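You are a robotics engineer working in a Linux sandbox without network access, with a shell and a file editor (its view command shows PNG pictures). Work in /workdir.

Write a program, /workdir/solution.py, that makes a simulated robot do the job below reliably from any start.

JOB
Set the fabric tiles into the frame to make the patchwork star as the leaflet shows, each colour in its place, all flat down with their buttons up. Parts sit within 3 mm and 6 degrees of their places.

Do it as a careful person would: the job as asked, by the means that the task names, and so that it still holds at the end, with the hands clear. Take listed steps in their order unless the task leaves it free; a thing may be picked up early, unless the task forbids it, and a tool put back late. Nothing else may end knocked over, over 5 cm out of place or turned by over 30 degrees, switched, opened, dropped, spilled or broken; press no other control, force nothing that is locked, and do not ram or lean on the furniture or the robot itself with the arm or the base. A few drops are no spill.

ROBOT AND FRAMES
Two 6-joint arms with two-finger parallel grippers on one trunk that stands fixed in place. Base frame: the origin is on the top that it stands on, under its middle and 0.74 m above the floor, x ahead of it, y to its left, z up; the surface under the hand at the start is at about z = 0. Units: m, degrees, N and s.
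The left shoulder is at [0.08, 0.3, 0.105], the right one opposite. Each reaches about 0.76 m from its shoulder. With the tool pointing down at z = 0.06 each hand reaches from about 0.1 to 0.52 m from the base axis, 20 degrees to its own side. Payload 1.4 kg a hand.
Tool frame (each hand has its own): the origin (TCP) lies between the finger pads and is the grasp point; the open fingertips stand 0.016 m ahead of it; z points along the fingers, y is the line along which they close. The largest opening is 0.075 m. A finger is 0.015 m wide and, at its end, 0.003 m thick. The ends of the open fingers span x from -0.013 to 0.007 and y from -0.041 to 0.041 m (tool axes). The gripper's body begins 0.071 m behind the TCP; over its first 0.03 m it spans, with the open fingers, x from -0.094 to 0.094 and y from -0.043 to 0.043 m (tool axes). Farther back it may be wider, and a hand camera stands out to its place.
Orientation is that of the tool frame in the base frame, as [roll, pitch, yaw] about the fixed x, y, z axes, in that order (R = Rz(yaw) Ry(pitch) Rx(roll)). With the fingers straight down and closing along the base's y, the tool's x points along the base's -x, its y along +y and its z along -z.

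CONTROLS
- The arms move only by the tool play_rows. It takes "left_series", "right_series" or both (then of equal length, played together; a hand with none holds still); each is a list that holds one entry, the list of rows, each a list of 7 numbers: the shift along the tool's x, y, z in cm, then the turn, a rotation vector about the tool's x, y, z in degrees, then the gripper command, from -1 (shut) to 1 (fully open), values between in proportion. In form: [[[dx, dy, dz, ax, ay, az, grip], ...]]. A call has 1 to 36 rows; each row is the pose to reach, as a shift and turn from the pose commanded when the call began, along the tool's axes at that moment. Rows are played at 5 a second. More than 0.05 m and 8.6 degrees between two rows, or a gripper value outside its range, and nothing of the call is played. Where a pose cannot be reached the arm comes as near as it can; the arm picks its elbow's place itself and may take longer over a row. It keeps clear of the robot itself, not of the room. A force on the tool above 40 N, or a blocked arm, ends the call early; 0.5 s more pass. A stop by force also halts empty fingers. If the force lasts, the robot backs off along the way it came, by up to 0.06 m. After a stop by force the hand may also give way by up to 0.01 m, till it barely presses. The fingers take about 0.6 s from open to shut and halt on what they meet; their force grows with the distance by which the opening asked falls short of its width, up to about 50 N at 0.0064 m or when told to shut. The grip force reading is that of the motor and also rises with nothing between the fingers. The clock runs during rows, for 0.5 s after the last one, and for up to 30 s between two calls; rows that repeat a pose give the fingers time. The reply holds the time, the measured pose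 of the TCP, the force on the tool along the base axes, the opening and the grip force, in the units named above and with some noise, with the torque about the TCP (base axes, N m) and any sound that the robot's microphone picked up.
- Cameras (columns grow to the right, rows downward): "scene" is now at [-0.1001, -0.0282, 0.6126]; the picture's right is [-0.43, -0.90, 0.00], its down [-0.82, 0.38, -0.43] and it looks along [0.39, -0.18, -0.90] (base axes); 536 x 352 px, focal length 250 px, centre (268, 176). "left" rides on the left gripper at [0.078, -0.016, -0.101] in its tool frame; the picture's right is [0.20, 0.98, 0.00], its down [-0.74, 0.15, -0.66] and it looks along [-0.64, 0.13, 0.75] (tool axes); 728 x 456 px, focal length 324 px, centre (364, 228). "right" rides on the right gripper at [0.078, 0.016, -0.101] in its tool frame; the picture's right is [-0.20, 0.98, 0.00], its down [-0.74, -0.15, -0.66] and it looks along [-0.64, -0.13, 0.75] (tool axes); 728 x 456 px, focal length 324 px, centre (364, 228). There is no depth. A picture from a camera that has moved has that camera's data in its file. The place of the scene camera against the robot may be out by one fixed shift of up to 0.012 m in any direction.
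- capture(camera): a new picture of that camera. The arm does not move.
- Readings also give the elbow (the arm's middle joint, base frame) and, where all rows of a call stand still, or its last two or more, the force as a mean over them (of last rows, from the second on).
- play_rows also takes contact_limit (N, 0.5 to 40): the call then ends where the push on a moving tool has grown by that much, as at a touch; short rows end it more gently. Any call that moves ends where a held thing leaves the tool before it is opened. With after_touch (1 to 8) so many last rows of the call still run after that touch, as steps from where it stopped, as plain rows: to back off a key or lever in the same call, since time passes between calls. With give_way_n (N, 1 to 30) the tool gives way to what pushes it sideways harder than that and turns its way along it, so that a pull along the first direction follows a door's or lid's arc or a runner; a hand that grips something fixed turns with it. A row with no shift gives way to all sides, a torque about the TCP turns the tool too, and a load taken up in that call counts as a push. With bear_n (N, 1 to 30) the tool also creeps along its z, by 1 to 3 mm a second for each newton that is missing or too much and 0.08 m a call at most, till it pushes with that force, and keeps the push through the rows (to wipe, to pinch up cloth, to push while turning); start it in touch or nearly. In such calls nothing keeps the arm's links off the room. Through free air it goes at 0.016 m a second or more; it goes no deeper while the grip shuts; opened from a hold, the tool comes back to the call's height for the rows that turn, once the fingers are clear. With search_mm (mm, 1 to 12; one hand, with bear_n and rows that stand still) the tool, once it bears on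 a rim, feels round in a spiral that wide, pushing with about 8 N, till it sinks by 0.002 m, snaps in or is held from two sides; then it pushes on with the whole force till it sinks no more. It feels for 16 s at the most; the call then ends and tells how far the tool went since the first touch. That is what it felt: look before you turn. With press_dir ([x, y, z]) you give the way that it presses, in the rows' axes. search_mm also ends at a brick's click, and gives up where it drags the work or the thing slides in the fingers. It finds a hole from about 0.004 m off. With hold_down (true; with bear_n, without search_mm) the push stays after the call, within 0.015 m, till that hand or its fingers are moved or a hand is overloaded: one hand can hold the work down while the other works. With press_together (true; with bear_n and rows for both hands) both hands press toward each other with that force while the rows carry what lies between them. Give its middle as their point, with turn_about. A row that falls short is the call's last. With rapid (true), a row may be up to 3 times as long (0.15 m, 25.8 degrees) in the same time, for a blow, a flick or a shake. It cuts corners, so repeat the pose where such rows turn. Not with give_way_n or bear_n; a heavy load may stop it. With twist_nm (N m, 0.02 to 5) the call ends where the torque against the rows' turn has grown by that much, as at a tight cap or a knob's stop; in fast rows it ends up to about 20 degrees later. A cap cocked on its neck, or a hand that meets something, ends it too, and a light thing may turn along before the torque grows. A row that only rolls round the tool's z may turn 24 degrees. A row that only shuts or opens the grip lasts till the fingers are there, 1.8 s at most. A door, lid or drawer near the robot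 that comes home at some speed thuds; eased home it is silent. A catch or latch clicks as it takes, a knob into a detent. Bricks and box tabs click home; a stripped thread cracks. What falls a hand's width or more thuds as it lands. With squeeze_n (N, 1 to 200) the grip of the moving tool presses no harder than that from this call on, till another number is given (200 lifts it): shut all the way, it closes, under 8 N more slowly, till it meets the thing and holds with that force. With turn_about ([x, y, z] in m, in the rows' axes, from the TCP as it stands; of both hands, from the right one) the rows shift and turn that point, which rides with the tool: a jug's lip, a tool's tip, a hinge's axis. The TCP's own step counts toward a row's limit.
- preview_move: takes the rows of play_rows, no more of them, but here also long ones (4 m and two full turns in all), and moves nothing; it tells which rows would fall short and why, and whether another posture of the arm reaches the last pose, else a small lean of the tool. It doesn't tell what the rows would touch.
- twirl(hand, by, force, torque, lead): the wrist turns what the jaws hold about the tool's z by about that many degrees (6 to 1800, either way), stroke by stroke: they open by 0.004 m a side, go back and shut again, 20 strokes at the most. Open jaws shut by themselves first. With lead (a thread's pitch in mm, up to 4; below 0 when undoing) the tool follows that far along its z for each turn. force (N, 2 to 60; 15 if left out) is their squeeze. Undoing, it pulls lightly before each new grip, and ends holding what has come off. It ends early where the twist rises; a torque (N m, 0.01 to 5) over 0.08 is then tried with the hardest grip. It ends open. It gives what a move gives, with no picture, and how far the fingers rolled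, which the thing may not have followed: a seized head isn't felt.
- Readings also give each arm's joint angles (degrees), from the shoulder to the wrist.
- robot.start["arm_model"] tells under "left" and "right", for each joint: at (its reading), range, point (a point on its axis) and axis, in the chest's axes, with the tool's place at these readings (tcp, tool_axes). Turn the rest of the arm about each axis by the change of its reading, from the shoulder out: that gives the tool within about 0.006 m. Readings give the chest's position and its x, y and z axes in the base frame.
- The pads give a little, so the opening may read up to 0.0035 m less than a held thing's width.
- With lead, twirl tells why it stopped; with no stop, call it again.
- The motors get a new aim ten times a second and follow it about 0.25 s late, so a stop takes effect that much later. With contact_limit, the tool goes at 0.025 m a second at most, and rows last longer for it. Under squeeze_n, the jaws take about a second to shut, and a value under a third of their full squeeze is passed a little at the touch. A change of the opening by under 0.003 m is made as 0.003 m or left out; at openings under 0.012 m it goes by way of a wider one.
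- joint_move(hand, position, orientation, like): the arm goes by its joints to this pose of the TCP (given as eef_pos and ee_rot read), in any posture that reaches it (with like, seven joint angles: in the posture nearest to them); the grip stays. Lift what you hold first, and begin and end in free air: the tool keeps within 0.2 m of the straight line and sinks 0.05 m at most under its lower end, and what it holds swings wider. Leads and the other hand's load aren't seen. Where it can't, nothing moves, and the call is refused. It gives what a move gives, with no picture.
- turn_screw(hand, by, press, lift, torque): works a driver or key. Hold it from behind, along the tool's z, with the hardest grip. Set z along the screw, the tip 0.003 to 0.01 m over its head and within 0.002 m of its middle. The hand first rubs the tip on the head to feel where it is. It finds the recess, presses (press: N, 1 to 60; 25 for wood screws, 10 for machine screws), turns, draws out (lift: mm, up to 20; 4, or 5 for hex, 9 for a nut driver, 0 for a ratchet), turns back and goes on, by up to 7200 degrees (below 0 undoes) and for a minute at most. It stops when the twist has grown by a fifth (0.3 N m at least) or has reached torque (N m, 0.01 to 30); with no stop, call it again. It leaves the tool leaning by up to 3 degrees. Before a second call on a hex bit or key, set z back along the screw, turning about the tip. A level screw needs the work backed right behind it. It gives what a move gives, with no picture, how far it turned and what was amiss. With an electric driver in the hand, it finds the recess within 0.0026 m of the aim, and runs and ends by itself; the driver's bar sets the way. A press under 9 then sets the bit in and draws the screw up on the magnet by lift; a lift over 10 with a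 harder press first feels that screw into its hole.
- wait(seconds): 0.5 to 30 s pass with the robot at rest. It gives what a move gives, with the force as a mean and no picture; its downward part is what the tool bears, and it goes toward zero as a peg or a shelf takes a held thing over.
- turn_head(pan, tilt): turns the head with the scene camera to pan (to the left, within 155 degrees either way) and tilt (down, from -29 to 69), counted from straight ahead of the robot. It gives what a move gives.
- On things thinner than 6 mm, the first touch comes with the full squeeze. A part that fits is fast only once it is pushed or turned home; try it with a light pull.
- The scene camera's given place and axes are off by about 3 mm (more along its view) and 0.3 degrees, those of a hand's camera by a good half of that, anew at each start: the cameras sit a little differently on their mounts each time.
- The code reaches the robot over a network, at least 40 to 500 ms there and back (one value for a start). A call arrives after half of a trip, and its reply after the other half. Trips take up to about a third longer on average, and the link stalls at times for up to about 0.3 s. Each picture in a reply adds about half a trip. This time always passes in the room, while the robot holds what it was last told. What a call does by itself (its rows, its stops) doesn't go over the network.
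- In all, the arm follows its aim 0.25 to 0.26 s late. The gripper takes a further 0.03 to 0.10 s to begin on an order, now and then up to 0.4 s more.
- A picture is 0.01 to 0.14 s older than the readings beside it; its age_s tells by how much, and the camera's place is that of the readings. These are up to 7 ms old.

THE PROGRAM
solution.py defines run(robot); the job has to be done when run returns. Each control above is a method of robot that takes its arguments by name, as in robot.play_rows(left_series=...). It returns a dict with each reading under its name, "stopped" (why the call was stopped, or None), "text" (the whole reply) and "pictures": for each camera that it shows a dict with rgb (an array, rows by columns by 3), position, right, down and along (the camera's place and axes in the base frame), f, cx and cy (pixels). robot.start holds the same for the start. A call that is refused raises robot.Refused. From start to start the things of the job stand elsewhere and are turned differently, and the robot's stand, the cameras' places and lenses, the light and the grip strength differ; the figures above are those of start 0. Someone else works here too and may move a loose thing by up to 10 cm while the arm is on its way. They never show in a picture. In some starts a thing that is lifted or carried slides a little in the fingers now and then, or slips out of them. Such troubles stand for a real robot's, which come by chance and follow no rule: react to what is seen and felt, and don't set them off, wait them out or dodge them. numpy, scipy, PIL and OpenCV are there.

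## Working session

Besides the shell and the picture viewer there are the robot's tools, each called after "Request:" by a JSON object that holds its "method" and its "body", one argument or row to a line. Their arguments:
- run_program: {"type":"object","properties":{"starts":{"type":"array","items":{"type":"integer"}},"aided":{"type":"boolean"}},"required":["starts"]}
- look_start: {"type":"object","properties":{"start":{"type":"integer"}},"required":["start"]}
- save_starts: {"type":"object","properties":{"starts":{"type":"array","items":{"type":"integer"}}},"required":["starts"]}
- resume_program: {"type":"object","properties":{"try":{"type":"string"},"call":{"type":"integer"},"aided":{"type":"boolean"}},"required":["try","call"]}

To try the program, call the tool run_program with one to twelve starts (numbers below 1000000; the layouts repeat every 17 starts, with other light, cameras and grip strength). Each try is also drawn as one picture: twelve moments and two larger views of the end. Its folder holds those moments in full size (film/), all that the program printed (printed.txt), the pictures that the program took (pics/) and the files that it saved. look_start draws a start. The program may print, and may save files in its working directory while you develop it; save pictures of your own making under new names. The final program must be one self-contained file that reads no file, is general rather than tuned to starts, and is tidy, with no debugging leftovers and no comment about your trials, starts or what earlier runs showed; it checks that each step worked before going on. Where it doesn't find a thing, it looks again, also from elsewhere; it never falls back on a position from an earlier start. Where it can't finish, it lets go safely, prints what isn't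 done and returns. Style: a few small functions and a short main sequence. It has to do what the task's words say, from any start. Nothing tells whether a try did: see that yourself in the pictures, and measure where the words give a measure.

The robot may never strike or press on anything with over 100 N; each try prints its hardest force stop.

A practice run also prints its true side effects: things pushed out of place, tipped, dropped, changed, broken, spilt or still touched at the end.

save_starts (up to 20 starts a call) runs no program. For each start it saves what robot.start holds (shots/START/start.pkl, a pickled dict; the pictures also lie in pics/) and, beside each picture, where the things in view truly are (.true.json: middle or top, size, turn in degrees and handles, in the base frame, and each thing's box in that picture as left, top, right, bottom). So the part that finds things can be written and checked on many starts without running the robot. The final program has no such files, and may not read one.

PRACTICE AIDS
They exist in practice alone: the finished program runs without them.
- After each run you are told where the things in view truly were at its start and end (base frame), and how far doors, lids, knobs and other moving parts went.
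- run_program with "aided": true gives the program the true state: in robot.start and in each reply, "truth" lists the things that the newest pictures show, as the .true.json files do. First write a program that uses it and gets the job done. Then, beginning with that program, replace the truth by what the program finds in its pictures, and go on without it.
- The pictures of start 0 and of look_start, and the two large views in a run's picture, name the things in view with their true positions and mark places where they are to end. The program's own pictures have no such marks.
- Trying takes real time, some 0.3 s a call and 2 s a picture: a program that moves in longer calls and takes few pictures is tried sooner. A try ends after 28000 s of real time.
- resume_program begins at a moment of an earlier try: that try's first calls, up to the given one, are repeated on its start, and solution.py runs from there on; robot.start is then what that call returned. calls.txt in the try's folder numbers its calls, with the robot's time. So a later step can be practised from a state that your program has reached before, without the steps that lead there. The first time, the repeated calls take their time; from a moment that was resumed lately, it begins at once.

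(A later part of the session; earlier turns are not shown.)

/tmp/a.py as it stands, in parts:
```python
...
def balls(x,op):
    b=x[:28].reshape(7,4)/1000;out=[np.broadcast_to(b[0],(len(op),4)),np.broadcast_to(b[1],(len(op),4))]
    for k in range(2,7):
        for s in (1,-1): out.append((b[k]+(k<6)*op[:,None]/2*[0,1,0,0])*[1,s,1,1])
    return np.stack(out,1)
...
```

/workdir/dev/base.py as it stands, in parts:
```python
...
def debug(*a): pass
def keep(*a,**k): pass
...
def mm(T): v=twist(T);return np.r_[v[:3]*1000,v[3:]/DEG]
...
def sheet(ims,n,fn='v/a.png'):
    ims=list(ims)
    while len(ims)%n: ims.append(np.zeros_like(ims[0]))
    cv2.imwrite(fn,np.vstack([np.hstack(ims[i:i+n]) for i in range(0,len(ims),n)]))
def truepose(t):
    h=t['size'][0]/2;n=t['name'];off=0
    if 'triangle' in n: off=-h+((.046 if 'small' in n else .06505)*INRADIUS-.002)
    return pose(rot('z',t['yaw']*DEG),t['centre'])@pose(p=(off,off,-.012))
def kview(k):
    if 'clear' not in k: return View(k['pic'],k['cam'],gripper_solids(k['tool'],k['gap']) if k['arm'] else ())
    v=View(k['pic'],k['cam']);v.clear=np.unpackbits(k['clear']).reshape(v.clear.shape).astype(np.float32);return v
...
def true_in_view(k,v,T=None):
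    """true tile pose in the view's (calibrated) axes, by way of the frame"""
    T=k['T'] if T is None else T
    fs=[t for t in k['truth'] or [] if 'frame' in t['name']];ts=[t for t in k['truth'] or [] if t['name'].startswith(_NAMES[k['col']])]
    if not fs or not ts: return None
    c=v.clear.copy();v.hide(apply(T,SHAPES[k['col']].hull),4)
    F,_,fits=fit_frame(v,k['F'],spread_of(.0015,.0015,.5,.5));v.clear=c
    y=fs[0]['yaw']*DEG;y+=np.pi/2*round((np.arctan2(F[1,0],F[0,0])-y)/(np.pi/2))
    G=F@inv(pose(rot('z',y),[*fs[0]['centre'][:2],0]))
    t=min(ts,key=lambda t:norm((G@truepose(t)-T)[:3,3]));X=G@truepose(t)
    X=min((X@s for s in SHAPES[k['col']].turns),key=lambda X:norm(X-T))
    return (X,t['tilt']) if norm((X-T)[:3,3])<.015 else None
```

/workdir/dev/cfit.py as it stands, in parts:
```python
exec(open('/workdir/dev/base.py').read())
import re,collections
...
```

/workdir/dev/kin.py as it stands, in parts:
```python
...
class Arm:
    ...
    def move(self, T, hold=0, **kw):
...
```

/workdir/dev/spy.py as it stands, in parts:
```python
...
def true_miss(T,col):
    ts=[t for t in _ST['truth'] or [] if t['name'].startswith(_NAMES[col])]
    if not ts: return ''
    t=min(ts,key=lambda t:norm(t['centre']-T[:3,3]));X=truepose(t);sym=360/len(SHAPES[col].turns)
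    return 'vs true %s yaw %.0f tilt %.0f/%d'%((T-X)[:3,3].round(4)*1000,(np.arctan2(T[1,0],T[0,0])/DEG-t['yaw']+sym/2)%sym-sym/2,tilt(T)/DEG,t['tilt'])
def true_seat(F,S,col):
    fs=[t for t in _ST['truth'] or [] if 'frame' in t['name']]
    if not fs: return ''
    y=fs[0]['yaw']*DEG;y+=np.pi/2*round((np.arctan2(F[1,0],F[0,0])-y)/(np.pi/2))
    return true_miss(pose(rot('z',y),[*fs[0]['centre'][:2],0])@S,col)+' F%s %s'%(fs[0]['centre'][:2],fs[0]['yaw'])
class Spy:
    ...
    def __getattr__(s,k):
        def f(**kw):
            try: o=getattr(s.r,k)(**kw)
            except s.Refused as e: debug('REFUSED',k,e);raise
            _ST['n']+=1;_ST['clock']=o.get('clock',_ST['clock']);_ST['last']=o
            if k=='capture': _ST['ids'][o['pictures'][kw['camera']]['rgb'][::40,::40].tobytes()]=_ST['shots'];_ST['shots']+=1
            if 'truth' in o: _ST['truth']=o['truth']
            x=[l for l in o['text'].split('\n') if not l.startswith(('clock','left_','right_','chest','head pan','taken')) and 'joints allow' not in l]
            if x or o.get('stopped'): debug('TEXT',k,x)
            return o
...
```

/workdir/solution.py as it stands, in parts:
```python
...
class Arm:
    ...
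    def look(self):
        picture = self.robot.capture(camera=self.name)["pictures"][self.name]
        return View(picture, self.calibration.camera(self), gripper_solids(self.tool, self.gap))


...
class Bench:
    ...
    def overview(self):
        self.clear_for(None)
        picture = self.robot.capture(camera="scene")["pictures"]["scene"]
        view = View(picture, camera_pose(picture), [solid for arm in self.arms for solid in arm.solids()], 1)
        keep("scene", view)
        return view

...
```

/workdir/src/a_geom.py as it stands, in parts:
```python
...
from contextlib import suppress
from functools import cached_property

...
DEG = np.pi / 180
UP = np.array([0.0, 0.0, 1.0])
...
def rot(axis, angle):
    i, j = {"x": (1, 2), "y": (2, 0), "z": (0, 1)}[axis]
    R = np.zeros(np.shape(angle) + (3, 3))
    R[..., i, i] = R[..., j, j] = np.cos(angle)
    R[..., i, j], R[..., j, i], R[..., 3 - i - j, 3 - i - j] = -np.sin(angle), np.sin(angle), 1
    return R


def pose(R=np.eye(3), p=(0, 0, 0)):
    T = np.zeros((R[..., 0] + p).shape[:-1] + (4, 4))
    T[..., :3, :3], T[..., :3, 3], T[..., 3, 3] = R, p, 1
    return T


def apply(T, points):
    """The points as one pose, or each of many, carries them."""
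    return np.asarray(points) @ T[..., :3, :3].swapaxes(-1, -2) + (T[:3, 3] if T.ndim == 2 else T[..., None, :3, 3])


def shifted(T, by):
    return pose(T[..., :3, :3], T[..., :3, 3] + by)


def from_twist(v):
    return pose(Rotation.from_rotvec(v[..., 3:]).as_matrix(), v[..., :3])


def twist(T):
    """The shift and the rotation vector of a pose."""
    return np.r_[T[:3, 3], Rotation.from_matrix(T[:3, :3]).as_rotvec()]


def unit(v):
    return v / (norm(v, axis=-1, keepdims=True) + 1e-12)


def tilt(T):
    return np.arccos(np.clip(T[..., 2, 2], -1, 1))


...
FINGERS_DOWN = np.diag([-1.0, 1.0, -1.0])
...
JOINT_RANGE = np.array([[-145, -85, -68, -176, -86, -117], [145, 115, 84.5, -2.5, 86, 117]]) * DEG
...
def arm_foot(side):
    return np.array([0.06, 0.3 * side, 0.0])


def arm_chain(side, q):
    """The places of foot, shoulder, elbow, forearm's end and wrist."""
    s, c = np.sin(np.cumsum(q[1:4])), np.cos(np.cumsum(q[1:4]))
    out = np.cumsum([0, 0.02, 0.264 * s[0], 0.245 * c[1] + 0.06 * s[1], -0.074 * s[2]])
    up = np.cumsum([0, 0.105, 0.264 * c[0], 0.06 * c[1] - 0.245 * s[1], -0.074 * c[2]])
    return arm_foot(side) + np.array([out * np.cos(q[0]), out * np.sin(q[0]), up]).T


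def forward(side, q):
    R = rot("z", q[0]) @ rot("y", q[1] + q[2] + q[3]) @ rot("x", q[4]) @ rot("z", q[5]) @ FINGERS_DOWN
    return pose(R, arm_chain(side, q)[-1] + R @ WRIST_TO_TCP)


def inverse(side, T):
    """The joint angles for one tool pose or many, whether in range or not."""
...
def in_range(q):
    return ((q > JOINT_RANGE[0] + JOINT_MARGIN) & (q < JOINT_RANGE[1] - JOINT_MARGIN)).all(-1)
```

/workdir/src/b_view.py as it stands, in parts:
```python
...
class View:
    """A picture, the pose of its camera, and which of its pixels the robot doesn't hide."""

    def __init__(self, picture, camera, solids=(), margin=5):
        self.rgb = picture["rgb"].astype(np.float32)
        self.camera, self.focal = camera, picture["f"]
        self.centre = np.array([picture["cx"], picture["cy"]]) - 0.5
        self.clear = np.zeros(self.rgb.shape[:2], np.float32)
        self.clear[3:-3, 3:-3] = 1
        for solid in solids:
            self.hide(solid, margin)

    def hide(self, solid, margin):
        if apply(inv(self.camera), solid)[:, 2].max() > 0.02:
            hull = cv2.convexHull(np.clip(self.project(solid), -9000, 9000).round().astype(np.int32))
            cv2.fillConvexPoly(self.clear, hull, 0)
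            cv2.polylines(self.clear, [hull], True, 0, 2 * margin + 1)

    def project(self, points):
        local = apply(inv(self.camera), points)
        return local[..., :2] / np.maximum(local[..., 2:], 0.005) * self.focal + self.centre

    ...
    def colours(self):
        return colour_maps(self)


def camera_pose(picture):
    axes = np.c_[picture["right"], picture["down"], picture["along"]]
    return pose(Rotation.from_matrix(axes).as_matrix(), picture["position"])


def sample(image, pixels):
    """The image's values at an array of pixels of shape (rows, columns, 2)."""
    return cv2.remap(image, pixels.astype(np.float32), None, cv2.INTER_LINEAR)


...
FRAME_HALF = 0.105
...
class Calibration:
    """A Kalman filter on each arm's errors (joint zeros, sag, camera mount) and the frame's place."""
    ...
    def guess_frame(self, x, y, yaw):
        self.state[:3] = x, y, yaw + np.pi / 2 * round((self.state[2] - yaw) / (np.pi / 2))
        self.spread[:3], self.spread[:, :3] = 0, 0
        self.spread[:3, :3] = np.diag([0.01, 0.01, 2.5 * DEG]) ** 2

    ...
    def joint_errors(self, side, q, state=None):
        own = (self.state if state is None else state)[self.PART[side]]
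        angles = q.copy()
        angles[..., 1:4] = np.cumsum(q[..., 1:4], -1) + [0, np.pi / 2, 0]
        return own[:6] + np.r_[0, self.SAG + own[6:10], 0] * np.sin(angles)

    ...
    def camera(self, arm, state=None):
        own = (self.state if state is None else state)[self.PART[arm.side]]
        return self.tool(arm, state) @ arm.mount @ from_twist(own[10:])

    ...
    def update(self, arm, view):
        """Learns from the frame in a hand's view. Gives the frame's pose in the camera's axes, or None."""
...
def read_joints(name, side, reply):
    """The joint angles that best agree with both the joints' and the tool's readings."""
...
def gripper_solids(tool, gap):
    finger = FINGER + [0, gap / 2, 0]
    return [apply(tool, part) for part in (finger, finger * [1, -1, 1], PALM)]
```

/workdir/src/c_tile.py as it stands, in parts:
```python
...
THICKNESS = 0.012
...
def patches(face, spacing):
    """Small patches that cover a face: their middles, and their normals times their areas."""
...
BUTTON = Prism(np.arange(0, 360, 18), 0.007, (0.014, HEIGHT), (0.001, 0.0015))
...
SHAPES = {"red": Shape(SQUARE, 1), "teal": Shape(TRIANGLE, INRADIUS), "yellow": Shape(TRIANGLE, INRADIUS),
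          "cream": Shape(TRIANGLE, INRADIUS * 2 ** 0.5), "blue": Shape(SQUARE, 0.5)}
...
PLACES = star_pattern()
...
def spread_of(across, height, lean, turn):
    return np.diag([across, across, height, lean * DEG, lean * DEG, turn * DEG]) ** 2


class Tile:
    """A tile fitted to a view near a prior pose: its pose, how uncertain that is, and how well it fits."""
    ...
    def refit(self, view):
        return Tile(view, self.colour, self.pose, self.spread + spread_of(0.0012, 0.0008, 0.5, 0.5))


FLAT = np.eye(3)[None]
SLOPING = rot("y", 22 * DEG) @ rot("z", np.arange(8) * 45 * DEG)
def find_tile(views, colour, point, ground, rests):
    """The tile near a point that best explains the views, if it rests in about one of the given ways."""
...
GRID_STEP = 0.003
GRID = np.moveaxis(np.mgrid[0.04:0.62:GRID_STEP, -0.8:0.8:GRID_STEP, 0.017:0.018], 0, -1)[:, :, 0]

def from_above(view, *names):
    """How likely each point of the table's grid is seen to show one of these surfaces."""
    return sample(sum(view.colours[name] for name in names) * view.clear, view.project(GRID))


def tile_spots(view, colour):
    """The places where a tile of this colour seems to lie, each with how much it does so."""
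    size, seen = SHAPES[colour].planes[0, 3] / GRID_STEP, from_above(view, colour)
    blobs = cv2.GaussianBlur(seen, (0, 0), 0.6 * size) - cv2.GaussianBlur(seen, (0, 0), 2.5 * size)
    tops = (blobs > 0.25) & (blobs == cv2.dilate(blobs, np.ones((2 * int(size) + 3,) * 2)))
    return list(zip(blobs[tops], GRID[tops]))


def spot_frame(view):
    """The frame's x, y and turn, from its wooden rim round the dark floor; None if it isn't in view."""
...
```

```bash
cd /workdir && cat > src/d_arm.py <<'EOF'
# ---------------------------------------------------------------- moving an arm

OPEN = 0.023
TRAVEL_HEIGHT = 0.06
PARKED = np.array([15, -15, 35, -20, 0, 0]) * DEG
MIDWAY = np.array([0, 12, 8, -20, 0, 0]) * DEG
RUN_UP = np.array([0.8, 0.8, 1.3, 2, 2, 2]) * DEG
LEEWAY = np.array([[5, 0, 0], [0, 5, -8], [-5, 0, -8], [0, -5, -8]]) * 1e-3

# Balls round the left hand's camera, palm and wrist, in the tool's axes; the right hand mirrors them.
HAND_BALLS = np.array([[0.088, -0.02, -0.108, 0.028], [-0.005, 0.03, -0.085, 0.018], [-0.005, -0.03, -0.085, 0.018],
                       [-0.06, 0.022, -0.09, 0.035], [-0.06, -0.022, -0.09, 0.035], [-0.044, 0.0, -0.17, 0.05]])


class Trouble(Exception):
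    """A step didn't work."""


def friction(q):
    """How far each joint trails its aim."""
    return np.array([0.38, 0.6 + 1.05 * np.sin(max(q[1], -0.2)), 0.7, 0.48, 0.5, 0.5]) * DEG


def straight(start, end, step):
    """The poses along a straight way, after its start."""
    change = twist(inv(start) @ end)
    count = int((norm(change[:3]) + 0.1 * norm(change[3:])) / step) + 1
    return list(start @ from_twist(np.linspace(0, 1, count + 1)[1:, None] * change))


class Arm:
    """One arm: q holds its joints' readings, aim the joint angles that were last commanded,
    and load, while it holds a tile, that tile's colour and its pose in the tool's axes."""

    def __init__(self, robot, name, calibration):
        self.robot, self.name, self.calibration = robot, name, calibration
        self.side = 1 if name == "left" else -1
        self.balls = HAND_BALLS * [1, self.side, 1, 1]
        self.opening, self.load, self.parked, self.table_middle = OPEN, None, False, None
        self.setbacks, self.random, self.overhangs = 0, np.random.default_rng(0), [0.0]
        self.read(robot.start)
        self.mount = inv(forward(self.side, self.q)) @ camera_pose(robot.start["pictures"][name])
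        self.aim = self.q

    def read(self, reply):
        self.q = read_joints(self.name, self.side, reply)
        self.gap, self.posture = reply[self.name + "_finger_gap"], reply[self.name + "_joint angles"]

    def call(self, control, **arguments):
        try:
            return control(**arguments)
        except self.robot.Refused as refusal:
            raise Trouble(refusal) from None

    @property
    def tool(self):
        return self.calibration.tool(self)

    def solids(self):
        """Boxes round the arm's links and its hand."""
        cube, chain = np.mgrid[-1:2:2, -1:2:2, -1:2:2].reshape(3, -1).T, arm_chain(self.side, self.q)
        links = [np.vstack([a + 0.035 * cube, b + 0.035 * cube]) for a, b in zip(chain, chain[1:])]
        hand = np.vstack([self.underside(), *(ball[:3] + 0.8 * ball[3] * cube for ball in self.balls)])
        return links + [apply(self.tool, hand)]

    def underside(self):
        """The corners of the fingertips and of what they hold, in the tool's axes."""
        held = [apply(self.load[1], SHAPES[self.load[0]].hull)] if self.load else []
        return np.vstack([finger[:4] for finger in gripper_solids(pose(), self.gap)[:2]] + held)

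    def joints_for(self, T):
        """What the joints read when the tool truly has this pose, or each of many."""
        q = inverse(self.side, np.asarray(T))
        return q - self.calibration.joint_errors(self.side, q - self.calibration.joint_errors(self.side, q))

    def room(self, T):
        """How far the hand keeps off the tiles' tops, the robot itself, the wall and the leaflet."""
        x, y, z = np.moveaxis(apply(T, self.balls[:, :3]), -1, 0)
        gaps = [z - 0.032, np.hypot(x - 0.06, y - 0.3 * self.side) - 0.052, np.hypot(x + z / 4, y) - 0.05,
                self.side * y + 0.2]
        if self.table_middle is not None:
            y, wrist_motor = y - self.table_middle, np.array([0, 0, 0, 0, 0, 0.035])
            leaflet = np.maximum(0.9 * (0.535 + z / 2 - x), np.minimum(abs(y) - 0.235, z - 0.11))
            gaps += [y + 0.59 - wrist_motor, leaflet - wrist_motor]
        fingers = np.concatenate(gripper_solids(T, OPEN)[:2], -2)
        bases = np.minimum((abs(fingers - arm_foot(self.side)) - [0.032, 0.096, 0.06]).max(-1),
                           np.maximum(norm(fingers[..., :2], axis=-1) - 0.05, fingers[..., 2] - 0.06))
        return np.minimum((np.min(gaps, 0) - self.balls[:, 3]).min(-1), bases.min(-1))

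    def effort(self, T):
        """How awkward each tool pose is; infinite where the arm can't take it or come to it from above."""
        q, room = self.joints_for(T), self.room(T)
        possible = in_range(q) & in_range(self.joints_for(shifted(T, 0.025 * UP))) & (room > 0)
        effort = 8 * (np.pi - tilt(T)) ** 2 + (q[..., 1] - 0.4) ** 2 + 0.1 * q[..., 5] ** 2 + 0.04 * q[..., 5] ** 4
        return np.where(possible, effort + 2 * np.exp(-abs(room) / 0.012), np.inf)

    def raised(self, T):
        """The pose at a height safe for travel, leaning and shifted outward as far as the arm needs that."""
        T = shifted(T, max(TRAVEL_HEIGHT - apply(T, self.underside())[:, 2].min(), 0) * UP)
        outward = unit((T[:3, 3] - arm_foot(self.side)) * [1, 1, 0])
        lean, shift = np.mgrid[0:40 * DEG:DEG, 0:0.05:0.01].reshape(2, -1)
        options = pose(Rotation.from_rotvec(np.outer(lean, np.cross(outward, UP))).as_matrix() @ T[:3, :3],
                       T[:3, 3] + np.outer(shift, outward))
        costs = lean + 10 * shift + 30 * np.maximum(0.02 - self.room(options), 0)
        return options[np.where(in_range(self.joints_for(options)), costs, np.inf).argmin()]

    def way_to(self, T):
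        """The poses that rise, swing over to a pose where there is room, and come down to it."""
        start, end = self.raised(self.tool), self.raised(T)
        first, last = inverse(self.side, start), inverse(self.side, end)
        shares = np.linspace(0, 1, int((abs(last - first) / [5, 5, 5, 7, 7, 7]).max() / DEG) + 2)[1:, None]
        direct, ways = first + shares * (last - first), []
        for detour in (0, 0.3, 0.6, 1):
            joints = direct + detour * np.sin(np.pi * shares) * (MIDWAY - direct) * [0, 1, 1, 1, 1, 0]
            way = [self.raised(forward(self.side, q)) for q in joints]
            ways.append((np.minimum(self.room(np.array(way)) - 0.02, 0).sum() - 0.01 * detour, way))
            if ways[0][0] == 0:
                break
        return straight(self.tool, start, 0.012) + max(ways, key=lambda way: way[0])[1] + straight(end, T, 0.012)

    def choose(self, poses, costs):
        """The number of the cheapest pose that the robot would move to; setbacks vary the choice."""
        costs = costs + 0.1 * self.setbacks * self.random.normal(size=len(costs))
        for _ in range(40):
            k = costs.argmin()
            if np.isinf(costs[k]):
                break
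            way = self.way_to(poses[k])
            aims = self.joints_for([*way[::len(way) // 30 + 1], poses[k], *shifted(poses[k], LEEWAY)])
            if "fall short" not in self.call(self.robot.preview_move, **self.rows(aims))["text"]:
                return k
            costs = costs + 3 * np.exp(-(norm((poses - poses[k]) * [1, 1, 1, 15], axis=(1, 2)) / 0.3) ** 2)
        raise Trouble("the arm can't get there")

    def rows(self, aims):
        origin, grip = inv(forward(self.side, self.aim)), 2 * self.opening / 0.075 - 1
        moves = [twist(origin @ forward(self.side, aim)) * np.repeat([100, 1 / DEG], 3) for aim in aims]
        return {self.name + "_series": [[[*move.tolist(), grip] for move in moves]]}

    def play(self, aims, **options):
        """Runs through a list of aims, in as many rows and calls as that takes."""
        aims, steps = list(np.clip(aims, *JOINT_RANGE)), []
        for before, aim in zip([self.aim] + aims, aims):
            change = twist(inv(forward(self.side, before)) @ forward(self.side, aim))
            count = int(max(norm(change[:3]) / 0.046, norm(change[3:]) / (8 * DEG))) + 1
            steps += list(np.linspace(before, aim, count + 1)[1:])
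        for first in range(0, len(steps), 36):
            reply = self.call(self.robot.play_rows, **self.rows(steps[first:first + 36]), **options)
            self.read(reply)
            self.aim, self.parked = steps[first:first + 36][-1], False
            if reply["stopped"] or "out of reach" in reply["text"]:
                self.aim = self.q
                raise Trouble(reply["stopped"] or "a pose was out of reach")

    def follow(self, path):
        """Moves through tool poses, with each joint's aim ahead of it by its friction."""
        aims, aim, at = [], self.aim, self.joints_for(self.tool)
        for q in self.joints_for(path):
            moving = abs(q - at) > 0.12 * DEG
            aim = np.where(moving, q + np.sign(q - at) * (friction(q) + Calibration.BACKLASH), aim)
            at = np.where(moving, q, at)
            aims.append(aim)
        self.play(aims + [aim])

    def travel(self, T):
        self.follow(self.way_to(T))

    def park(self):
        """Folds the arm out of the way. The last bit goes by the joints, after which the aim is known exactly."""
        for _ in range(0 if self.parked else 3):
            with suppress(Trouble):
                goal = self.raised(forward(self.side, PARKED * [self.side, 1, 1, 1, 1, 1]))
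                self.travel(goal)
                T = forward(self.side, self.joints_for(goal))
                angles = Rotation.from_matrix(T[:3, :3]).as_euler("xyz", degrees=True)
                self.read(self.call(self.robot.joint_move, hand=self.name, position=T[:3, 3].tolist(),
                                    orientation=angles.tolist(), like=self.posture))
                self.aim, self.parked = self.joints_for(goal), True
                return

    def align(self, T, way, wanted, within):
        """Brings the tool from about T to the pose that wanted() tells after each look, ready to go on
        along a way. Every try takes the same run-up, so that friction holds each joint back alike."""
        ahead = self.joints_for(shifted(T, 0.01 * way)) - self.joints_for(T)
        signs = np.sign(ahead + 0.3 * DEG * np.array([1, 1, 1, -1, -1, 1]))
        lead = drag = signs * friction(self.q)
        for weight in (0.9, 0.7, 0.5, 0.5, 0.5):
            aim = self.joints_for(T) + lead
            self.play([aim - 2 * drag - signs * RUN_UP] * 2 + [aim - k / 4 * signs * RUN_UP for k in (3, 2, 1, 0, 0)])
            T = wanted()
            lead = lead + weight * (self.aim - self.joints_for(self.tool) - lead)
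            debug("align", mm(inv(self.tool) @ T), (self.aim - self.q) / DEG)
            if norm(twist(inv(self.tool) @ T) * [1, 1, 0.15, 0, 0, 0.04]) < within:
                break
        return T

    def touch(self, start, way, distance):
        """Goes on from an aligned pose till the tool stays behind its aim because it rests on something,
        which is expected at about this distance. Gives how far it got."""
        lead, T = self.aim - self.joints_for(self.tool), start
        give = 0.0015 + 0.008 * norm((start[:3, 3] - arm_foot(self.side))[:2])
        for goal in distance + give * np.arange(1.7, 7):
            before, T = T, shifted(start, goal * way)
            self.play(self.joints_for(straight(before, T, 0.0022) + [T]) + lead)
            got = (self.tool - start)[:3, 3] @ way
            debug("touch %.1f got %.1f" % (goal * 1000, got * 1000), mm(inv(T) @ self.tool), _ST["last"][self.name + "_wrist_force"])
            if got < goal - give:
                return got
        raise Trouble("nothing was felt under the hand")

    def wiggle(self):
        """Circles the soft wrist, which works a pressed tile off a rib and into its cell."""
        phases = np.arange(12)[:, None] * np.pi / 3
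        circle = np.sin(phases * [0, 0, 0, 1, 1, 0.75] + [0, 0, 0, 0, np.pi / 2, 0]) * [0, 0, 0, 2.5, 2.5, 3] * DEG
        self.play([*(self.aim + circle), self.aim, self.aim])

    def grip(self, opening):
        self.opening = opening
        self.play([self.aim] * 2, squeeze_n=20)

    def look(self):
        picture = self.robot.capture(camera=self.name)["pictures"][self.name]
        return View(picture, self.calibration.camera(self), gripper_solids(self.tool, self.gap))


EOF
cat > src/e_job.py <<'EOF'
# ---------------------------------------------------------------- the workbench

class Bench:
    """The arms and what is known of the table: the frame, its filled places, and where loose tiles were seen."""

    def __init__(self, robot):
        self.robot, self.calibration = robot, Calibration()
        self.arms = [Arm(robot, name, self.calibration) for name in ("left", "right")]
        self.filled, self.frame_known, self.leads = set(), False, {colour: [] for colour in PLACES}

    def places(self, colour, filled=False):
        """The colour's open (or filled) places by their numbers, as poses of a tile."""
        return {k: self.calibration.frame() @ place for k, place in enumerate(PLACES[colour])
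                if ((colour, k) in self.filled) == filled}

    def clear_for(self, arm=None):
        for other in self.arms:
            if other is not arm:
                other.park()

    def overview(self):
        self.clear_for(None)
        picture = self.robot.capture(camera="scene")["pictures"]["scene"]
        view = View(picture, camera_pose(picture), [solid for arm in self.arms for solid in arm.solids()], 1)
        keep("scene", view)
        return view

    def see_frame(self, arm, view, hidden=()):
        """Learns from the frame in a hand's view, and gives its pose as it stands in that view."""
        tiles = [apply(place, SHAPES[colour].plateau) for colour in PLACES
                 for place in self.places(colour, filled=True).values()]
        seen = self.calibration.update(arm, view.without(tiles, 0).without(hidden, 4))
        if seen is None:
            keep("lost", view, F=self.calibration.frame())
            self.frame_known = False
            raise Trouble("the frame isn't where it was")
        return view.camera @ seen


def find_frame(bench):
    """Finds the frame from the head, then measures it, and both arms' errors, with the hands' cameras."""
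    for pan in (0, -25, 25):
        bench.robot.turn_head(pan=pan, tilt=58)
        found = spot_frame(bench.overview())
        if found:
            break
    else:
        raise Trouble("the frame isn't in view")
    x, y, yaw = found
    debug("spot_frame", found, _M)
    bench.robot.turn_head(pan=float(np.arctan2(y, 0.4) / DEG), tilt=58)
    bench.calibration.guess_frame(x, y, yaw)
    for arm in sorted(bench.arms, key=lambda arm: -arm.side * y):
        arm.table_middle = y if arm.table_middle is None else arm.table_middle
        bench.clear_for(arm)
        for turn, lean in ((0, 0), (-80, 0), (0, 20), (80, 0), (30, -15)):
            view = look_at(arm, bench.calibration.frame()[:3, 3], turn, lean, height=0.1, slant=36)
            bench.see_frame(arm, view)
            keep("frame", view, F=bench.calibration.frame())
    bench.frame_known = True


# ---------------------------------------------------------------- planning

PINCH = np.array([-0.002, 0.0, 0.011])
FINGERTIP = np.array([[0.005, 0, 0.018], [-0.003, 0, 0.018]])
HOVER = 0.017


def grasp(turn, lean):
    """The tool's pose, in a tile's axes, when it holds the button with its fingertips on the fabric."""
    R = rot("z", turn) @ rot("y", -lean) @ FINGERS_DOWN
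    height = THICKNESS - (R[..., 2, :] @ (FINGERTIP - PINCH).T).min(-1)
    return pose(R, height[..., None] * UP - R @ PINCH)


GRASPS = grasp(*np.mgrid[0:360:15, -40:81:5].reshape(2, -1) * DEG)


def viewpoints(arm, point, turn, lean, height, slant):
    """Tool poses that see a point so many degrees off the tool's axis, ahead of the fingers,
    and how far each is from having it in the middle with the wanted turn and lean."""
    way = point - arm_foot(arm.side)
    wish = grasp(np.arctan2(way[1], way[0]) + turn * DEG, lean * DEG)
    turns, leans, aside = np.mgrid[0:360:15, -20:41:10, -0.9:1:0.3].reshape(3, -1)
    R = grasp(turns * DEG, leans * DEG)[:, :3, :3]
    eyes, sights = R @ arm.mount[:3, 3], R @ [-np.tan(slant * DEG), 0, 1] + aside[:, None] * R[:, :, 1]
    distances = (height + eyes[:, 2] - point[2]) / np.maximum(-sights[:, 2], 0.1)
    poses = pose(R, point - distances[:, None] * sights - eyes)
    costs = norm(R - wish[:3, :3], axis=(1, 2)) ** 2 + 3 * aside ** 2 + 0.02 * arm.joints_for(poses)[:, 5] ** 2
    return poses, np.where(in_range(arm.joints_for(poses)) & (arm.room(poses) > 0.015), costs, np.inf)


def look_at(arm, point, turn=0, lean=0, height=0.08, slant=18):
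    poses, costs = viewpoints(arm, point, turn, lean, height, slant)
    arm.opening = OPEN
    arm.travel(poses[arm.choose(poses, costs)])
    return arm.look()


def seats(bench, colour):
    """Each open place of the colour in each turn that fits: the places' numbers, and the tile's poses in the frame."""
    options = [(k, PLACES[colour][k] @ turn) for k in bench.places(colour) for turn in SHAPES[colour].turns]
    return [k for k, _ in options], np.array([seat for _, seat in options])


def seating_efforts(bench, arm, colour, holds):
    """The effort of each seat with each way to hold the tile. A hand that leans much can't see the cell."""
    tools = bench.calibration.frame() @ seats(bench, colour)[1][:, None] @ holds
    return np.where((tilt(tools) > 157 * DEG) & (tools[..., 2, 0] < 0.2), arm.effort(tools), np.inf)


def grasp_efforts(bench, arm, colour, T):
    """For each grasp, the effort of picking a tile up and seating it, or of setting it down on the way."""
    seating = seating_efforts(bench, arm, colour, GRASPS).min(0)
    return arm.effort(T @ GRASPS) + np.minimum(seating, 6 + 10 * (np.pi - tilt(GRASPS)) ** 2)


def lying_flat(T):
    return pose(rot("z", np.arctan2(T[1, 0], T[0, 0])), T[:3, 3])


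# ---------------------------------------------------------------- finding tiles

def loose_spots(bench, view, colour):
    """Where loose tiles of the colour seem to lie on the table, the likeliest first."""
    seated = [apply(place, SHAPES[colour].middle) for place in bench.places(colour, filled=True).values()]
    return [spot for _, spot in sorted(tile_spots(view, colour), key=lambda found: -found[0])
            if (aside := abs(spot[1] - bench.arms[0].table_middle)) < 0.6 and spot[0] < (0.6 if aside > 0.24 else 0.512)
            and norm(spot) > 0.065 and all(norm((spot - middle)[:2]) > 0.025 for middle in seated)]


def survey(bench):
    """Yields views of the whole table: first the head's, then the hands'."""
    yield bench.overview()
    for arm in sorted(bench.arms, key=lambda arm: -arm.side * arm.table_middle):
        for azimuth, reach, turn in SWEEP:
            point = arm_foot(arm.side) + reach * rot("z", arm.side * azimuth * DEG)[:, 0]
            point[1] = np.clip(point[1], arm.table_middle - 0.52, arm.table_middle + 0.52)
            with suppress(Trouble):
                bench.clear_for(arm)
                view = look_at(arm, point, arm.side * turn, lean=10, height=0.14)
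                keep("sweep", view)
                yield view


SWEEP = [(0, 0.36, 0), (35, 0.36, 0), (75, 0.34, 0), (90, 0.2, 80), (50, 0.16, 80), (10, 0.16, 80), (-30, 0.16, 80),
         (-75, 0.18, 80), (-40, 0.34, 0)]


def sightings(bench, colour):
    """Yields places to look for a tile of the colour, and notes those of the other colours for later."""
    for view in survey(bench):
        for other, leads in bench.leads.items():
            leads += [spot for spot in loose_spots(bench, view, other) if all(norm(spot - lead) > 0.03 for lead in leads)
                      and norm((spot - view.camera[:3, 3])[:2]) < 1.5 * view.camera[2, 3]]
        while bench.leads[colour]:
            yield bench.leads[colour].pop(0)


def measure(bench, arm, colour, spot, view):
    """The tile at a spot, from one view if that is plain, else from three; None if there is none."""
    in_frame = abs(apply(inv(bench.calibration.frame()), spot)[:2]).max() < FRAME_HALF
    views, ground = [view], 0.013 if in_frame else 0.004
    tiles = [find_tile(views, colour, spot, ground, FLAT)]
    if tiles[0].share < 0.75 or tiles[0].support < 12 or tilt(tiles[0].pose) > 5 * DEG:
        views += [look_at(arm, spot, turn, lean=10) for turn in (-60, 60)]
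        tiles = [find_tile(views, colour, spot, ground, rests) for rests in (FLAT, SLOPING)]
        if max(tile.share for tile in tiles) < 0.7:
            tiles.append(find_tile(views, colour, spot, ground, SHAPES[colour].tipped))
    tile = tiles[np.argmax([tile.support * 0.9 ** k for k, tile in enumerate(tiles)])]
    debug("examine", ["%d %.2f %.2f %d" % (t.support, t.share, t.cover, tilt(t.pose) / DEG) for t in tiles], true_miss(tile.pose, colour))
    for view in views: keep("examine", view, col=colour, T=tile.pose, spot=spot)
    return tile if tile.share > 0.5 and tile.support > 5 else None


def examine(bench, arm, colour, spot):
    """The loose tile of the colour at or near a spot, as the arm's camera sees it; None if there is none."""
    for _ in range(2):
        view = look_at(arm, spot)
        nearest = min(loose_spots(bench, view, colour), key=lambda other: norm(other - spot), default=None)
        if nearest is None or norm(nearest - spot) > 0.15:
            keep("none", view, col=colour, T=pose(p=spot))
            return None
        spot, moved = nearest, norm(nearest - spot)
        if moved < 0.025:
            break
    bench.leads[colour] = [lead for lead in bench.leads[colour] if norm(lead - spot) > 0.03]
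    return measure(bench, arm, colour, spot, view)


# ---------------------------------------------------------------- handling tiles

FRESH_GRIP = np.r_[0.003, 0.0015, 0.0002, np.array([0.3, 0.4, 4]) * DEG]
CARRIED_GRIP = np.r_[0.0006, 0.0005, 0.0004, np.array([0.3, 0.7, 2]) * DEG]
SLIPPED_GRIP = np.r_[0.002, 0.0005, 0.003, np.array([0.5, 6, 8]) * DEG]


def see_load(arm, view, looseness):
    """The held tile as a view shows it, if it may have shifted and turned about that far in the fingers."""
    colour, held = arm.load
    turned = np.kron(np.eye(2), held[:3, :3].T)
    turned[:3, 3:] = held[:3, :3].T @ np.cross(held[:3, 3] - PINCH, np.eye(3))
    tile = Tile(view, colour, arm.tool @ held, turned @ np.diag(looseness) ** 2 @ turned.T)
    debug("load %.2f %.2f %d" % (tile.share, tile.cover, tile.support), mm(inv(arm.tool) @ tile.pose @ inv(held) @ pose(p=PINCH))[:3] - PINCH * 1000, mm(inv(arm.tool) @ tile.pose @ inv(held))[3:], arm.gap)
    return tile


def pick_up(bench, arm, tile):
    """Takes a tile by its button, with the fingertips set down on its fabric."""
    level = tilt(tile.pose) < 5 * DEG
    T = lying_flat(tile.pose) if level else tile.pose
    hold = GRASPS[arm.choose(T @ GRASPS, grasp_efforts(bench, arm, tile.colour, T))]
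    jaws = (T @ hold)[:3, 1]
    way = unit(jaws * jaws[2] - UP)
    debug("grasp", np.arcsin(-hold[2, 0]) / DEG, arm.joints_for(tile.pose @ hold) / DEG, arm.room(T @ hold))

    def wanted():
        nonlocal tile
        view = arm.look()
        before = tile
        tile = tile.refit(view)
        debug("refit %.2f %.2f" % (tile.share, tile.cover), true_miss(tile.pose, tile.colour))
        keep("refit", view, col=tile.colour, T=tile.pose, prior=before.pose, spread=before.spread)
        if tile.cover < 0.1:
            raise Trouble("the tile isn't where it was")
        return shifted((lying_flat(tile.pose) if level else tile.pose) @ hold, -HOVER * way)

    above = shifted(T @ hold, -(HOVER + 0.006) * way)
    arm.travel(shifted(above, -0.008 * way))
    arm.touch(arm.align(above, way, wanted, 0.002), way, HOVER)
    arm.grip(0)
    if not 0.009 < arm.gap < 0.017:
        keep("missed", arm.look(), col=tile.colour, T=tile.pose)
        raise Trouble("the fingers missed the button")
    arm.load = tile.colour, shifted(inv(hold), np.median(arm.overhangs) * UP)
    view = arm.look()
    tile = see_load(arm, view, FRESH_GRIP * [1, 1, 1, 1, 1 if level else 4, 1])
    keep("shut", view, col=tile.colour, T=tile.pose, tool=arm.tool, prior=arm.load[1], level=level, side=arm.side)
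    arm.load = tile.colour, inv(arm.tool) @ tile.pose
    if not -0.009 < apply(arm.load[1], BUTTON.corners.mean(0))[0] < 0.0035:
        arm.load = None
        raise Trouble("the fingers hold only the button's rim")


def let_go(arm):
    arm.grip(0.027)
    arm.load = None
    arm.follow(straight(arm.tool, arm.tool @ pose(p=-0.02 * UP), 0.007))


def seat_tile(bench, arm, seat):
    """Lines the held tile up over its cell and lowers it in, till it is felt to rest on the frame's floor."""
    colour, held = arm.load

    def wanted():
        nonlocal held
        view, tool = arm.look(), arm.tool
        tile, slipped = see_load(arm, view, CARRIED_GRIP), see_load(arm, view, SLIPPED_GRIP)
        tile = slipped if slipped.support > 1.3 * tile.support + 1 else tile
        keep("over", view, col=colour, T=tile.pose, tool=tool, F=bench.calibration.frame(), S=seat, prior=arm.load[1], side=arm.side)
        if tile.cover < 0.1:
            raise Trouble("the tile isn't in the hand as it was")
        held = inv(tool) @ tile.pose
        frame = bench.see_frame(arm, view, [apply(tile.pose, tile.shape.hull)])
        return arm.tool @ inv(tool) @ shifted(frame @ seat, HOVER * UP) @ inv(held)

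    for _ in range(3):
        above = shifted(bench.calibration.frame() @ seat, (HOVER + 0.007) * UP) @ inv(held)
        arm.travel(shifted(above, 0.008 * UP))
        above = arm.align(above, -UP, wanted, 0.0012)
        if arm.touch(above, -UP, HOVER) < HOVER - 0.002:
            debug("unwiggled %.1f" % (((above - arm.tool)[2, 3] - HOVER) * 1000))
            arm.wiggle()
        short = HOVER - (above - arm.tool)[2, 3]
        debug("sunk %.1f" % (-short * 1000), true_seat(bench.calibration.frame(), seat, colour))
        if abs(short) < 0.004:
            arm.overhangs.append(np.median(arm.overhangs) + (held - arm.load[1])[2, 3] + short)
            break
    let_go(arm)


def lies_at(tile, place):
    corners = tile.shape.hull
    return norm(apply(inv(place) @ tile.pose @ tile.shape.turns, corners) - corners, axis=2).max(1).min() < 0.005


def check_place(bench, arm, colour, k):
    """Looks whether the tile lies flat in its place. If not, opens the place again and gives where to look."""
    spot = apply(bench.calibration.frame() @ PLACES[colour][k], SHAPES[colour].middle)
    view = look_at(arm, spot, arm.q[5] / DEG, lean=10)
    place = bench.see_frame(arm, view) @ PLACES[colour][k]
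    tile = Tile(view, colour, place, spread_of(0.003, 0.0003, 5, 5))
    debug("CHECK %.2f %.2f %d" % (tile.share, tile.cover, tile.support), mm(inv(place) @ tile.pose), true_seat(bench.calibration.frame(), PLACES[colour][k], colour))
    keep("check", view, col=colour, T=tile.pose, F=bench.calibration.frame(), S=PLACES[colour][k], place=place)
    if tile.share < 0.4:
        tile = measure(bench, arm, colour, spot, view)
    floor = view.project(apply(place, SHAPES[colour].patches[:, :3] * [0.7, 0.7, 1]))
    if lies_at(tile, place) if tile else sample(view.colours["floor"], floor[None]).mean() < 0.5:
        return None
    bench.filled.remove((colour, k))
    return spot


def resting_poses(bench, arm):
    """Tool poses that would lay the held tile on a free spot, and the cost of each."""
    colour, held = arm.load
    shape, view = SHAPES[colour], bench.overview()
    rooms = [cv2.distanceTransform(np.uint8(cv2.medianBlur(from_above(view, name), 3) > 0.5), cv2.DIST_L2, 5)
             for name in ("wood", "board")]
    spots = (GRID * [1, 1, 0] + (rooms[1] > 0)[..., None] * 0.008 * UP)[::4, ::4].reshape(-1, 3)
    spare = np.minimum(np.maximum(*rooms)[::4, ::4].ravel() * GRID_STEP, norm(spots, axis=1) - 0.08) - shape.radius
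    goals = np.array([place[:3, 3] for place in bench.places(colour).values()])
    taker = min((arm_foot(side) for side in (1, -1)), key=lambda foot: norm(goals - foot, axis=1).min())
    costs = np.exp((0.025 - spare) / 0.008) + sum(((norm(spots - foot, axis=1) - 0.32) / 0.12) ** 4
                                                  for foot in (taker, arm_foot(arm.side)))
    best, tools = np.argsort(costs)[:60], pose(GRASPS[tilt(GRASPS) > 130 * DEG][:, :3, :3])
    tools = tools[np.argsort(tilt(tools @ held))[:240]]
    tools = shifted(tools, -(tools @ held)[:, :3, 3] * [1, 1, 0] - apply(tools @ held, shape.hull)[..., 2:].min(1) * UP)
    poses = shifted(tools, spots[best, None])
    return poses.reshape(-1, 4, 4), (costs[best, None] + arm.effort(poses) + 30 * tilt(tools @ held) ** 2).ravel()


def set_down(bench, arm):
    """Lays the held tile on a free spot from where an arm can take it to its place. Gives that spot."""
    poses, costs = resting_poses(bench, arm)
    above = shifted(poses[arm.choose(poses, costs)], 0.014 * UP)
    debug("set down", costs.min(), above[:3, 3], tilt(above @ arm.load[1]) / DEG)
    arm.travel(shifted(above, 0.008 * UP))
    arm.touch(arm.align(above, -UP, lambda: above, 0.004), -UP, 0.01)
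    spot = apply(arm.tool @ arm.load[1], SHAPES[arm.load[0]].middle)
    let_go(arm)
    return spot


# ---------------------------------------------------------------- the job

def advance(bench, arm, colour, spot):
    """Moves the tile at a spot one stage toward its place. Gives where it lies then, or None when that is all."""
    tile = examine(bench, arm, colour, spot)
    if tile is None:
        return None
    for k, place in bench.places(colour).items():
        if lies_at(tile, place) and tilt(tile.pose) < 4 * DEG:
            bench.filled.add((colour, k))
            return check_place(bench, arm, colour, k)
    pick_up(bench, arm, tile)
    efforts = seating_efforts(bench, arm, colour, inv(arm.load[1]))
    if efforts.min() > 7:
        return set_down(bench, arm)
    k, seat = (options[efforts.argmin()] for options in seats(bench, colour))
    debug("seat", k, efforts.min(), arm.joints_for(bench.calibration.frame() @ seat @ inv(arm.load[1])) / DEG)
    seat_tile(bench, arm, seat)
    bench.filled.add((colour, k))
    return check_place(bench, arm, colour, k)


def recover(bench, arm, spot):
    """Gets the arm back to rest with empty fingers. Gives where the tile it worked on should be."""
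    for _ in range(3 if arm.load else 0):
        with suppress(Trouble):
            spot = arm.tool[:3, 3] * [1, 1, 0] + THICKNESS * UP
            arm.grip(0)
            if arm.gap > 0.009:
                spot = set_down(bench, arm)
            break
    if not arm.parked:
        with suppress(Trouble):
            let_go(arm)
    arm.park()
    return spot


def bring_home(bench, colour, spot):
    """Works at the tile near a spot till it is in a place, isn't found, or has failed too often."""
    setbacks = 0
    for _ in range(7):
        lying = pose(p=spot * [1, 1, 0.3])
        arm = min(bench.arms, key=lambda arm: min(grasp_efforts(bench, arm, colour, lying).min(), 99)
                  + norm(spot - arm_foot(arm.side)) + setbacks * arm.random.random())
        debug("=====", colour, arm.name, spot)
        try:
            if not bench.frame_known:
                find_frame(bench)
            bench.clear_for(arm)
            arm.setbacks = setbacks
            spot = advance(bench, arm, colour, spot)
        except Trouble as trouble:
            debug("TROUBLE", trouble)
            spot = recover(bench, arm, spot)
        setbacks += 1
        if spot is None or not bench.places(colour):
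            return


def set_colour(bench, colour):
    for _ in range(3):
        for spot in sightings(bench, colour):
            bring_home(bench, colour, spot)
            if not bench.places(colour):
                return


def run(robot):
    bench = Bench(robot)
    for _ in range(4):
        with suppress(Trouble):
            find_frame(bench)
            break
    if bench.frame_known:
        for colour in PLACES:
            set_colour(bench, colour)
    bench.clear_for(None)
    missing = [f"{len(bench.places(colour))} {colour}" for colour in PLACES if bench.places(colour)]
    print(f"Tiles not in place: {', '.join(missing)}." if missing else "The star is complete.")
EOF
python3 - <<'EOF'
import re
p='/workdir/src/b_view.py';s=open(p).read()
old=s[s.index("    def __init__(self, picture, camera, solids=(), margin=5):"):s.index("    def project(self")]
new='''    def __init__(self, picture, camera):
        self.rgb = picture["rgb"].astype(np.float32)
        self.camera, self.focal = camera, picture["f"]
        self.centre = np.array([picture["cx"], picture["cy"]]) - 0.5
        self.clear = np.zeros(self.rgb.shape[:2], np.float32)
        self.clear[3:-3, 3:-3] = 1

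    def without(self, solids, margin):
        """The view with these solids, and so many pixels round them, left out."""
        view = copy(self)
        view.clear = self.clear.copy()
        for solid in solids:
            if apply(inv(self.camera), solid)[:, 2].max() > 0.02:
                hull = cv2.convexHull(np.clip(self.project(solid), -9000, 9000).round().astype(np.int32))
                cv2.fillConvexPoly(view.clear, hull, 0)
                cv2.polylines(view.clear, [hull], True, 0, 2 * margin + 1)
        return view

'''
open(p,'w').write(s.replace(old,new))
p='/workdir/src/a_geom.py';s=open(p).read();open(p,'w').write(s.replace("from functools","from copy import copy\nfrom functools"))
p='/workdir/src/d_arm.py';s=open(p).read();open(p,'w').write(s.replace("View(picture, self.calibration.camera(self), gripper_solids(self.tool, self.gap))","View(picture, self.calibration.camera(self)).without(gripper_solids(self.tool, self.gap), 5)"))
p='/workdir/src/e_job.py';s=open(p).read();open(p,'w').write(s.replace("View(picture, camera_pose(picture), [solid","View(picture, camera_pose(picture)).without([solid"))
p='/workdir/src/c_tile.py';s=open(p).read();open(p,'w').write(s.replace("np.mgrid[0.04:0.62","np.mgrid[-0.02:0.62"))
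p='/workdir/dev/base.py';s=open(p).read()
s=s.replace("View(k['pic'],k['cam'],gripper_solids(k['tool'],k['gap']) if k['arm'] else ())","View(k['pic'],k['cam']).without(gripper_solids(k['tool'],k['gap']) if k['arm'] else (),5)")
s=s.replace("    c=v.clear.copy();v.hide(apply(T,SHAPES[k['col']].hull),4)\n","    v=v.without([apply(T,SHAPES[k['col']].hull)],4)\n").replace(";v.clear=c","")
open(p,'w').write(s)
p='/workdir/dev/spy.py';s=open(p).read()
s=s.replace("_ST['n']+=1;_ST['clock']=o.get('clock',_ST['clock']);_ST['last']=o","_ST['n']+=1;_ST['clock']=o.get('clock',_ST['clock'])\n            if k=='preview_move':\n                if 'every row' not in o['text']: debug('preview',o['text'][:150])\n                return o\n            _ST['last']=o")
open(p,'w').write(s)
EOF
cat > dev/mock.py <<'EOF'
exec(open('/workdir/dev/base.py').read())
import json
class R:
    class Refused(Exception): pass
    def preview_move(s,**k): return dict(text='')
def mock(s):
    th={}
    for f in glob.glob(f'/workdir/shots/{s}/pics/*.true.json'):
        for t in json.load(open(f))['things']: th[tuple(t['centre'])]=t
    fr=[t for t in th.values() if 'frame' in t['name']][0]
    r=R();r.start=pickle.load(open(f'/workdir/shots/{s}/start.pkl','rb'));b=Bench(r);b.calibration.guess_frame(*fr['centre'][:2],fr['yaw']*DEG)
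    for a in b.arms: a.table_middle=fr['centre'][1];a.gap=OPEN
    return b,list(th.values())
EOF
cat > /tmp/b.py <<'EOF'
exec(open('/workdir/dev/mock.py').read())
ims=[]
for s in (0,4,1):
    b,th=mock(s);cov=np.zeros(GRID.shape[:2]+(3,))
    for a in b.arms:
        for azimuth, reach, turn in SWEEP:
            point = arm_foot(a.side) + reach * rot("z", a.side * azimuth * DEG)[:, 0];point[1] = np.clip(point[1], a.table_middle - 0.52, a.table_middle + 0.52)
            P,c=viewpoints(a,point,a.side*turn,10,.14,18);t0=time.time()
            T=P[a.choose(P,c)]
            if s==4 and a.side==1: print(c.min().round(2),a.joints_for(T)/DEG,'%.2f'%(time.time()-t0))
            v=View(b.robot.start['pictures'][a.name],T@a.mount).without(gripper_solids(T,OPEN),5)
            cov[...,1+a.side]+=sample(v.clear,v.project(GRID))*(norm((GRID-v.camera[:3,3])[...,:2],axis=-1)<1.5*v.camera[2,3])
    im=np.uint8(np.clip(cov*60+(cov>0)*60,0,255));im[abs(abs(GRID[...,1]-a.table_middle)-.6)<.003]=255
    ims.append(cv2.resize(im[::-1,::-1],None,fx=1.5,fy=1.5))
sheet(ims,1)
for s in range(17):
    b,th=mock(s);out=[];t0=time.time()
    for a in b.arms:
        out.append('%.1f'%max(viewpoints(a,b.calibration.frame()[:3,3],t,l,.1,36)[1].min() for t,l in ((0, 0), (-80, 0), (0, 20), (80, 0), (30, -15))))
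    for t in th:
        if 'tile' not in t['name']: continue
        col={'large sq':'red','small sq':'blue','large tr':'cream'}.get(t['name'][:8],'teal');T=truepose(t)
        E=[grasp_efforts(b,a,col,T) for a in b.arms];k=np.argmin([e.min() for e in E]);a=b.arms[k]
        out.append('%s%.0f%s'%(a.name[0],E[k].min(),'!'*int(min(viewpoints(a,T[:3,3],0,0,.08,18)[1].min(),4))))
    print(s,' '.join(out),'%.1f'%(time.time()-t0))
EOF
python3 /tmp/b.py
```

```text
0.0 [  2.85  13.94  -6.   -18.7   -0.5   -2.81] 0.01
0.02 [ 38.01  14.33  -6.5  -18.51  -1.41  -7.89] 0.01
0.02 [ 72.62 -12.29  20.74 -19.1    0.42   2.35] 0.02
0.05 [ 87.57 -20.47  26.26  -8.46   9.91  77.24] 0.02
0.09 [ 47.59 -29.71  31.36  -5.15   9.67  72.16] 0.02
0.09 [ 26.63 -25.16  30.19  -5.44  -0.    63.37] 0.02
0.1 [-13.54 -24.27  29.7   -5.83  -0.    58.54] 0.02
0.05 [-77.73 -24.86  28.87  -6.6    9.92  77.55] 0.02
0.02 [-36.81   9.83  -0.98 -19.5   -1.44  -8.07] 0.01
0 1.0 0.1 r0 l4 l5 r0 r0 l3 r0 r0 r0 r0 r0 r0 r1 r0 r0 0.7
1 0.1 0.6 l0 l2 l2 l0 l0 l0 l0 l0 l0 r2 l1 l0 r1 r1 r2 0.6
2 0.9 0.3 r1 l3 l6 r0 r0 l3 r0 l5 r0 r0 r0 r0 r0 r0 r0 0.7
3 0.1 0.4 l0 l2 l0 l0 l0 l0 l1 l0 l0 r0 r0 r1 r0 r1 r1 0.7
4 0.2 0.2 l0 l1 l0 l0 l0 l0 l0 l1 r0 r2 r0 r0 r0 r1 r0 0.7
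5 0.1 0.1 l0 l1 l0 l0 l0 l0 l1 l0 l2 r0 r1 r0 r1 r0 r0 0.7
6 0.9 0.4 r1 l7 r0 r1 r0 r3 r0 l7 r0 r0 r1 r0 r0 r2 r0 0.7
7 0.1 0.4 l0 l2 l0 l0 l1 l0 l1 r0 r0 r0 r0 r1 r0 l0 r1 0.7
8 1.0 0.2 r1 l6 l6 r0 r0 r3 r0 l6 r0 r0 r0 r0 r0 r0 r0 0.7
9 0.7 0.4 r1 l3 r0 r1 l2 l2 r0 l3 r0 r0 r0 r0 r0 r0 r0 0.7
10 0.2 0.3 l0 l1 l0 l0 l0 l0 l1 l0 l0 r1 l0 r0 r0 r1 r1 0.7
11 0.9 0.3 r1 l3 l4 r0 r0 l3 r0 r0 r0 r1 r0 r0 r3 r0 r0 0.7
12 1.0 0.3 r1 l6 l6 r3 r2 l6 r0 l6 r0 r0 r0 r0 r0 r2 r0 0.7
13 0.1 0.1 l0 l0 l0 l0 l2 l1 l1 l1 r0 r1 r0 r0 r0 r1 r0 0.7
14 0.8 0.3 r1 l4 l5 r0 r0 l4 r0 r0 l2 r0 r0 r0 r0 r0 r0 0.7
15 0.8 0.2 r1 l7 l6 r0 r0 l4 r0 r1 r1 r0 r0 r0 r0 r0 r0 0.7
16 0.1 0.4 l0 l1 l0 l0 l0 l0 l0 l0 l1 r1 l0 l1 r0 r0 r1 0.7
```

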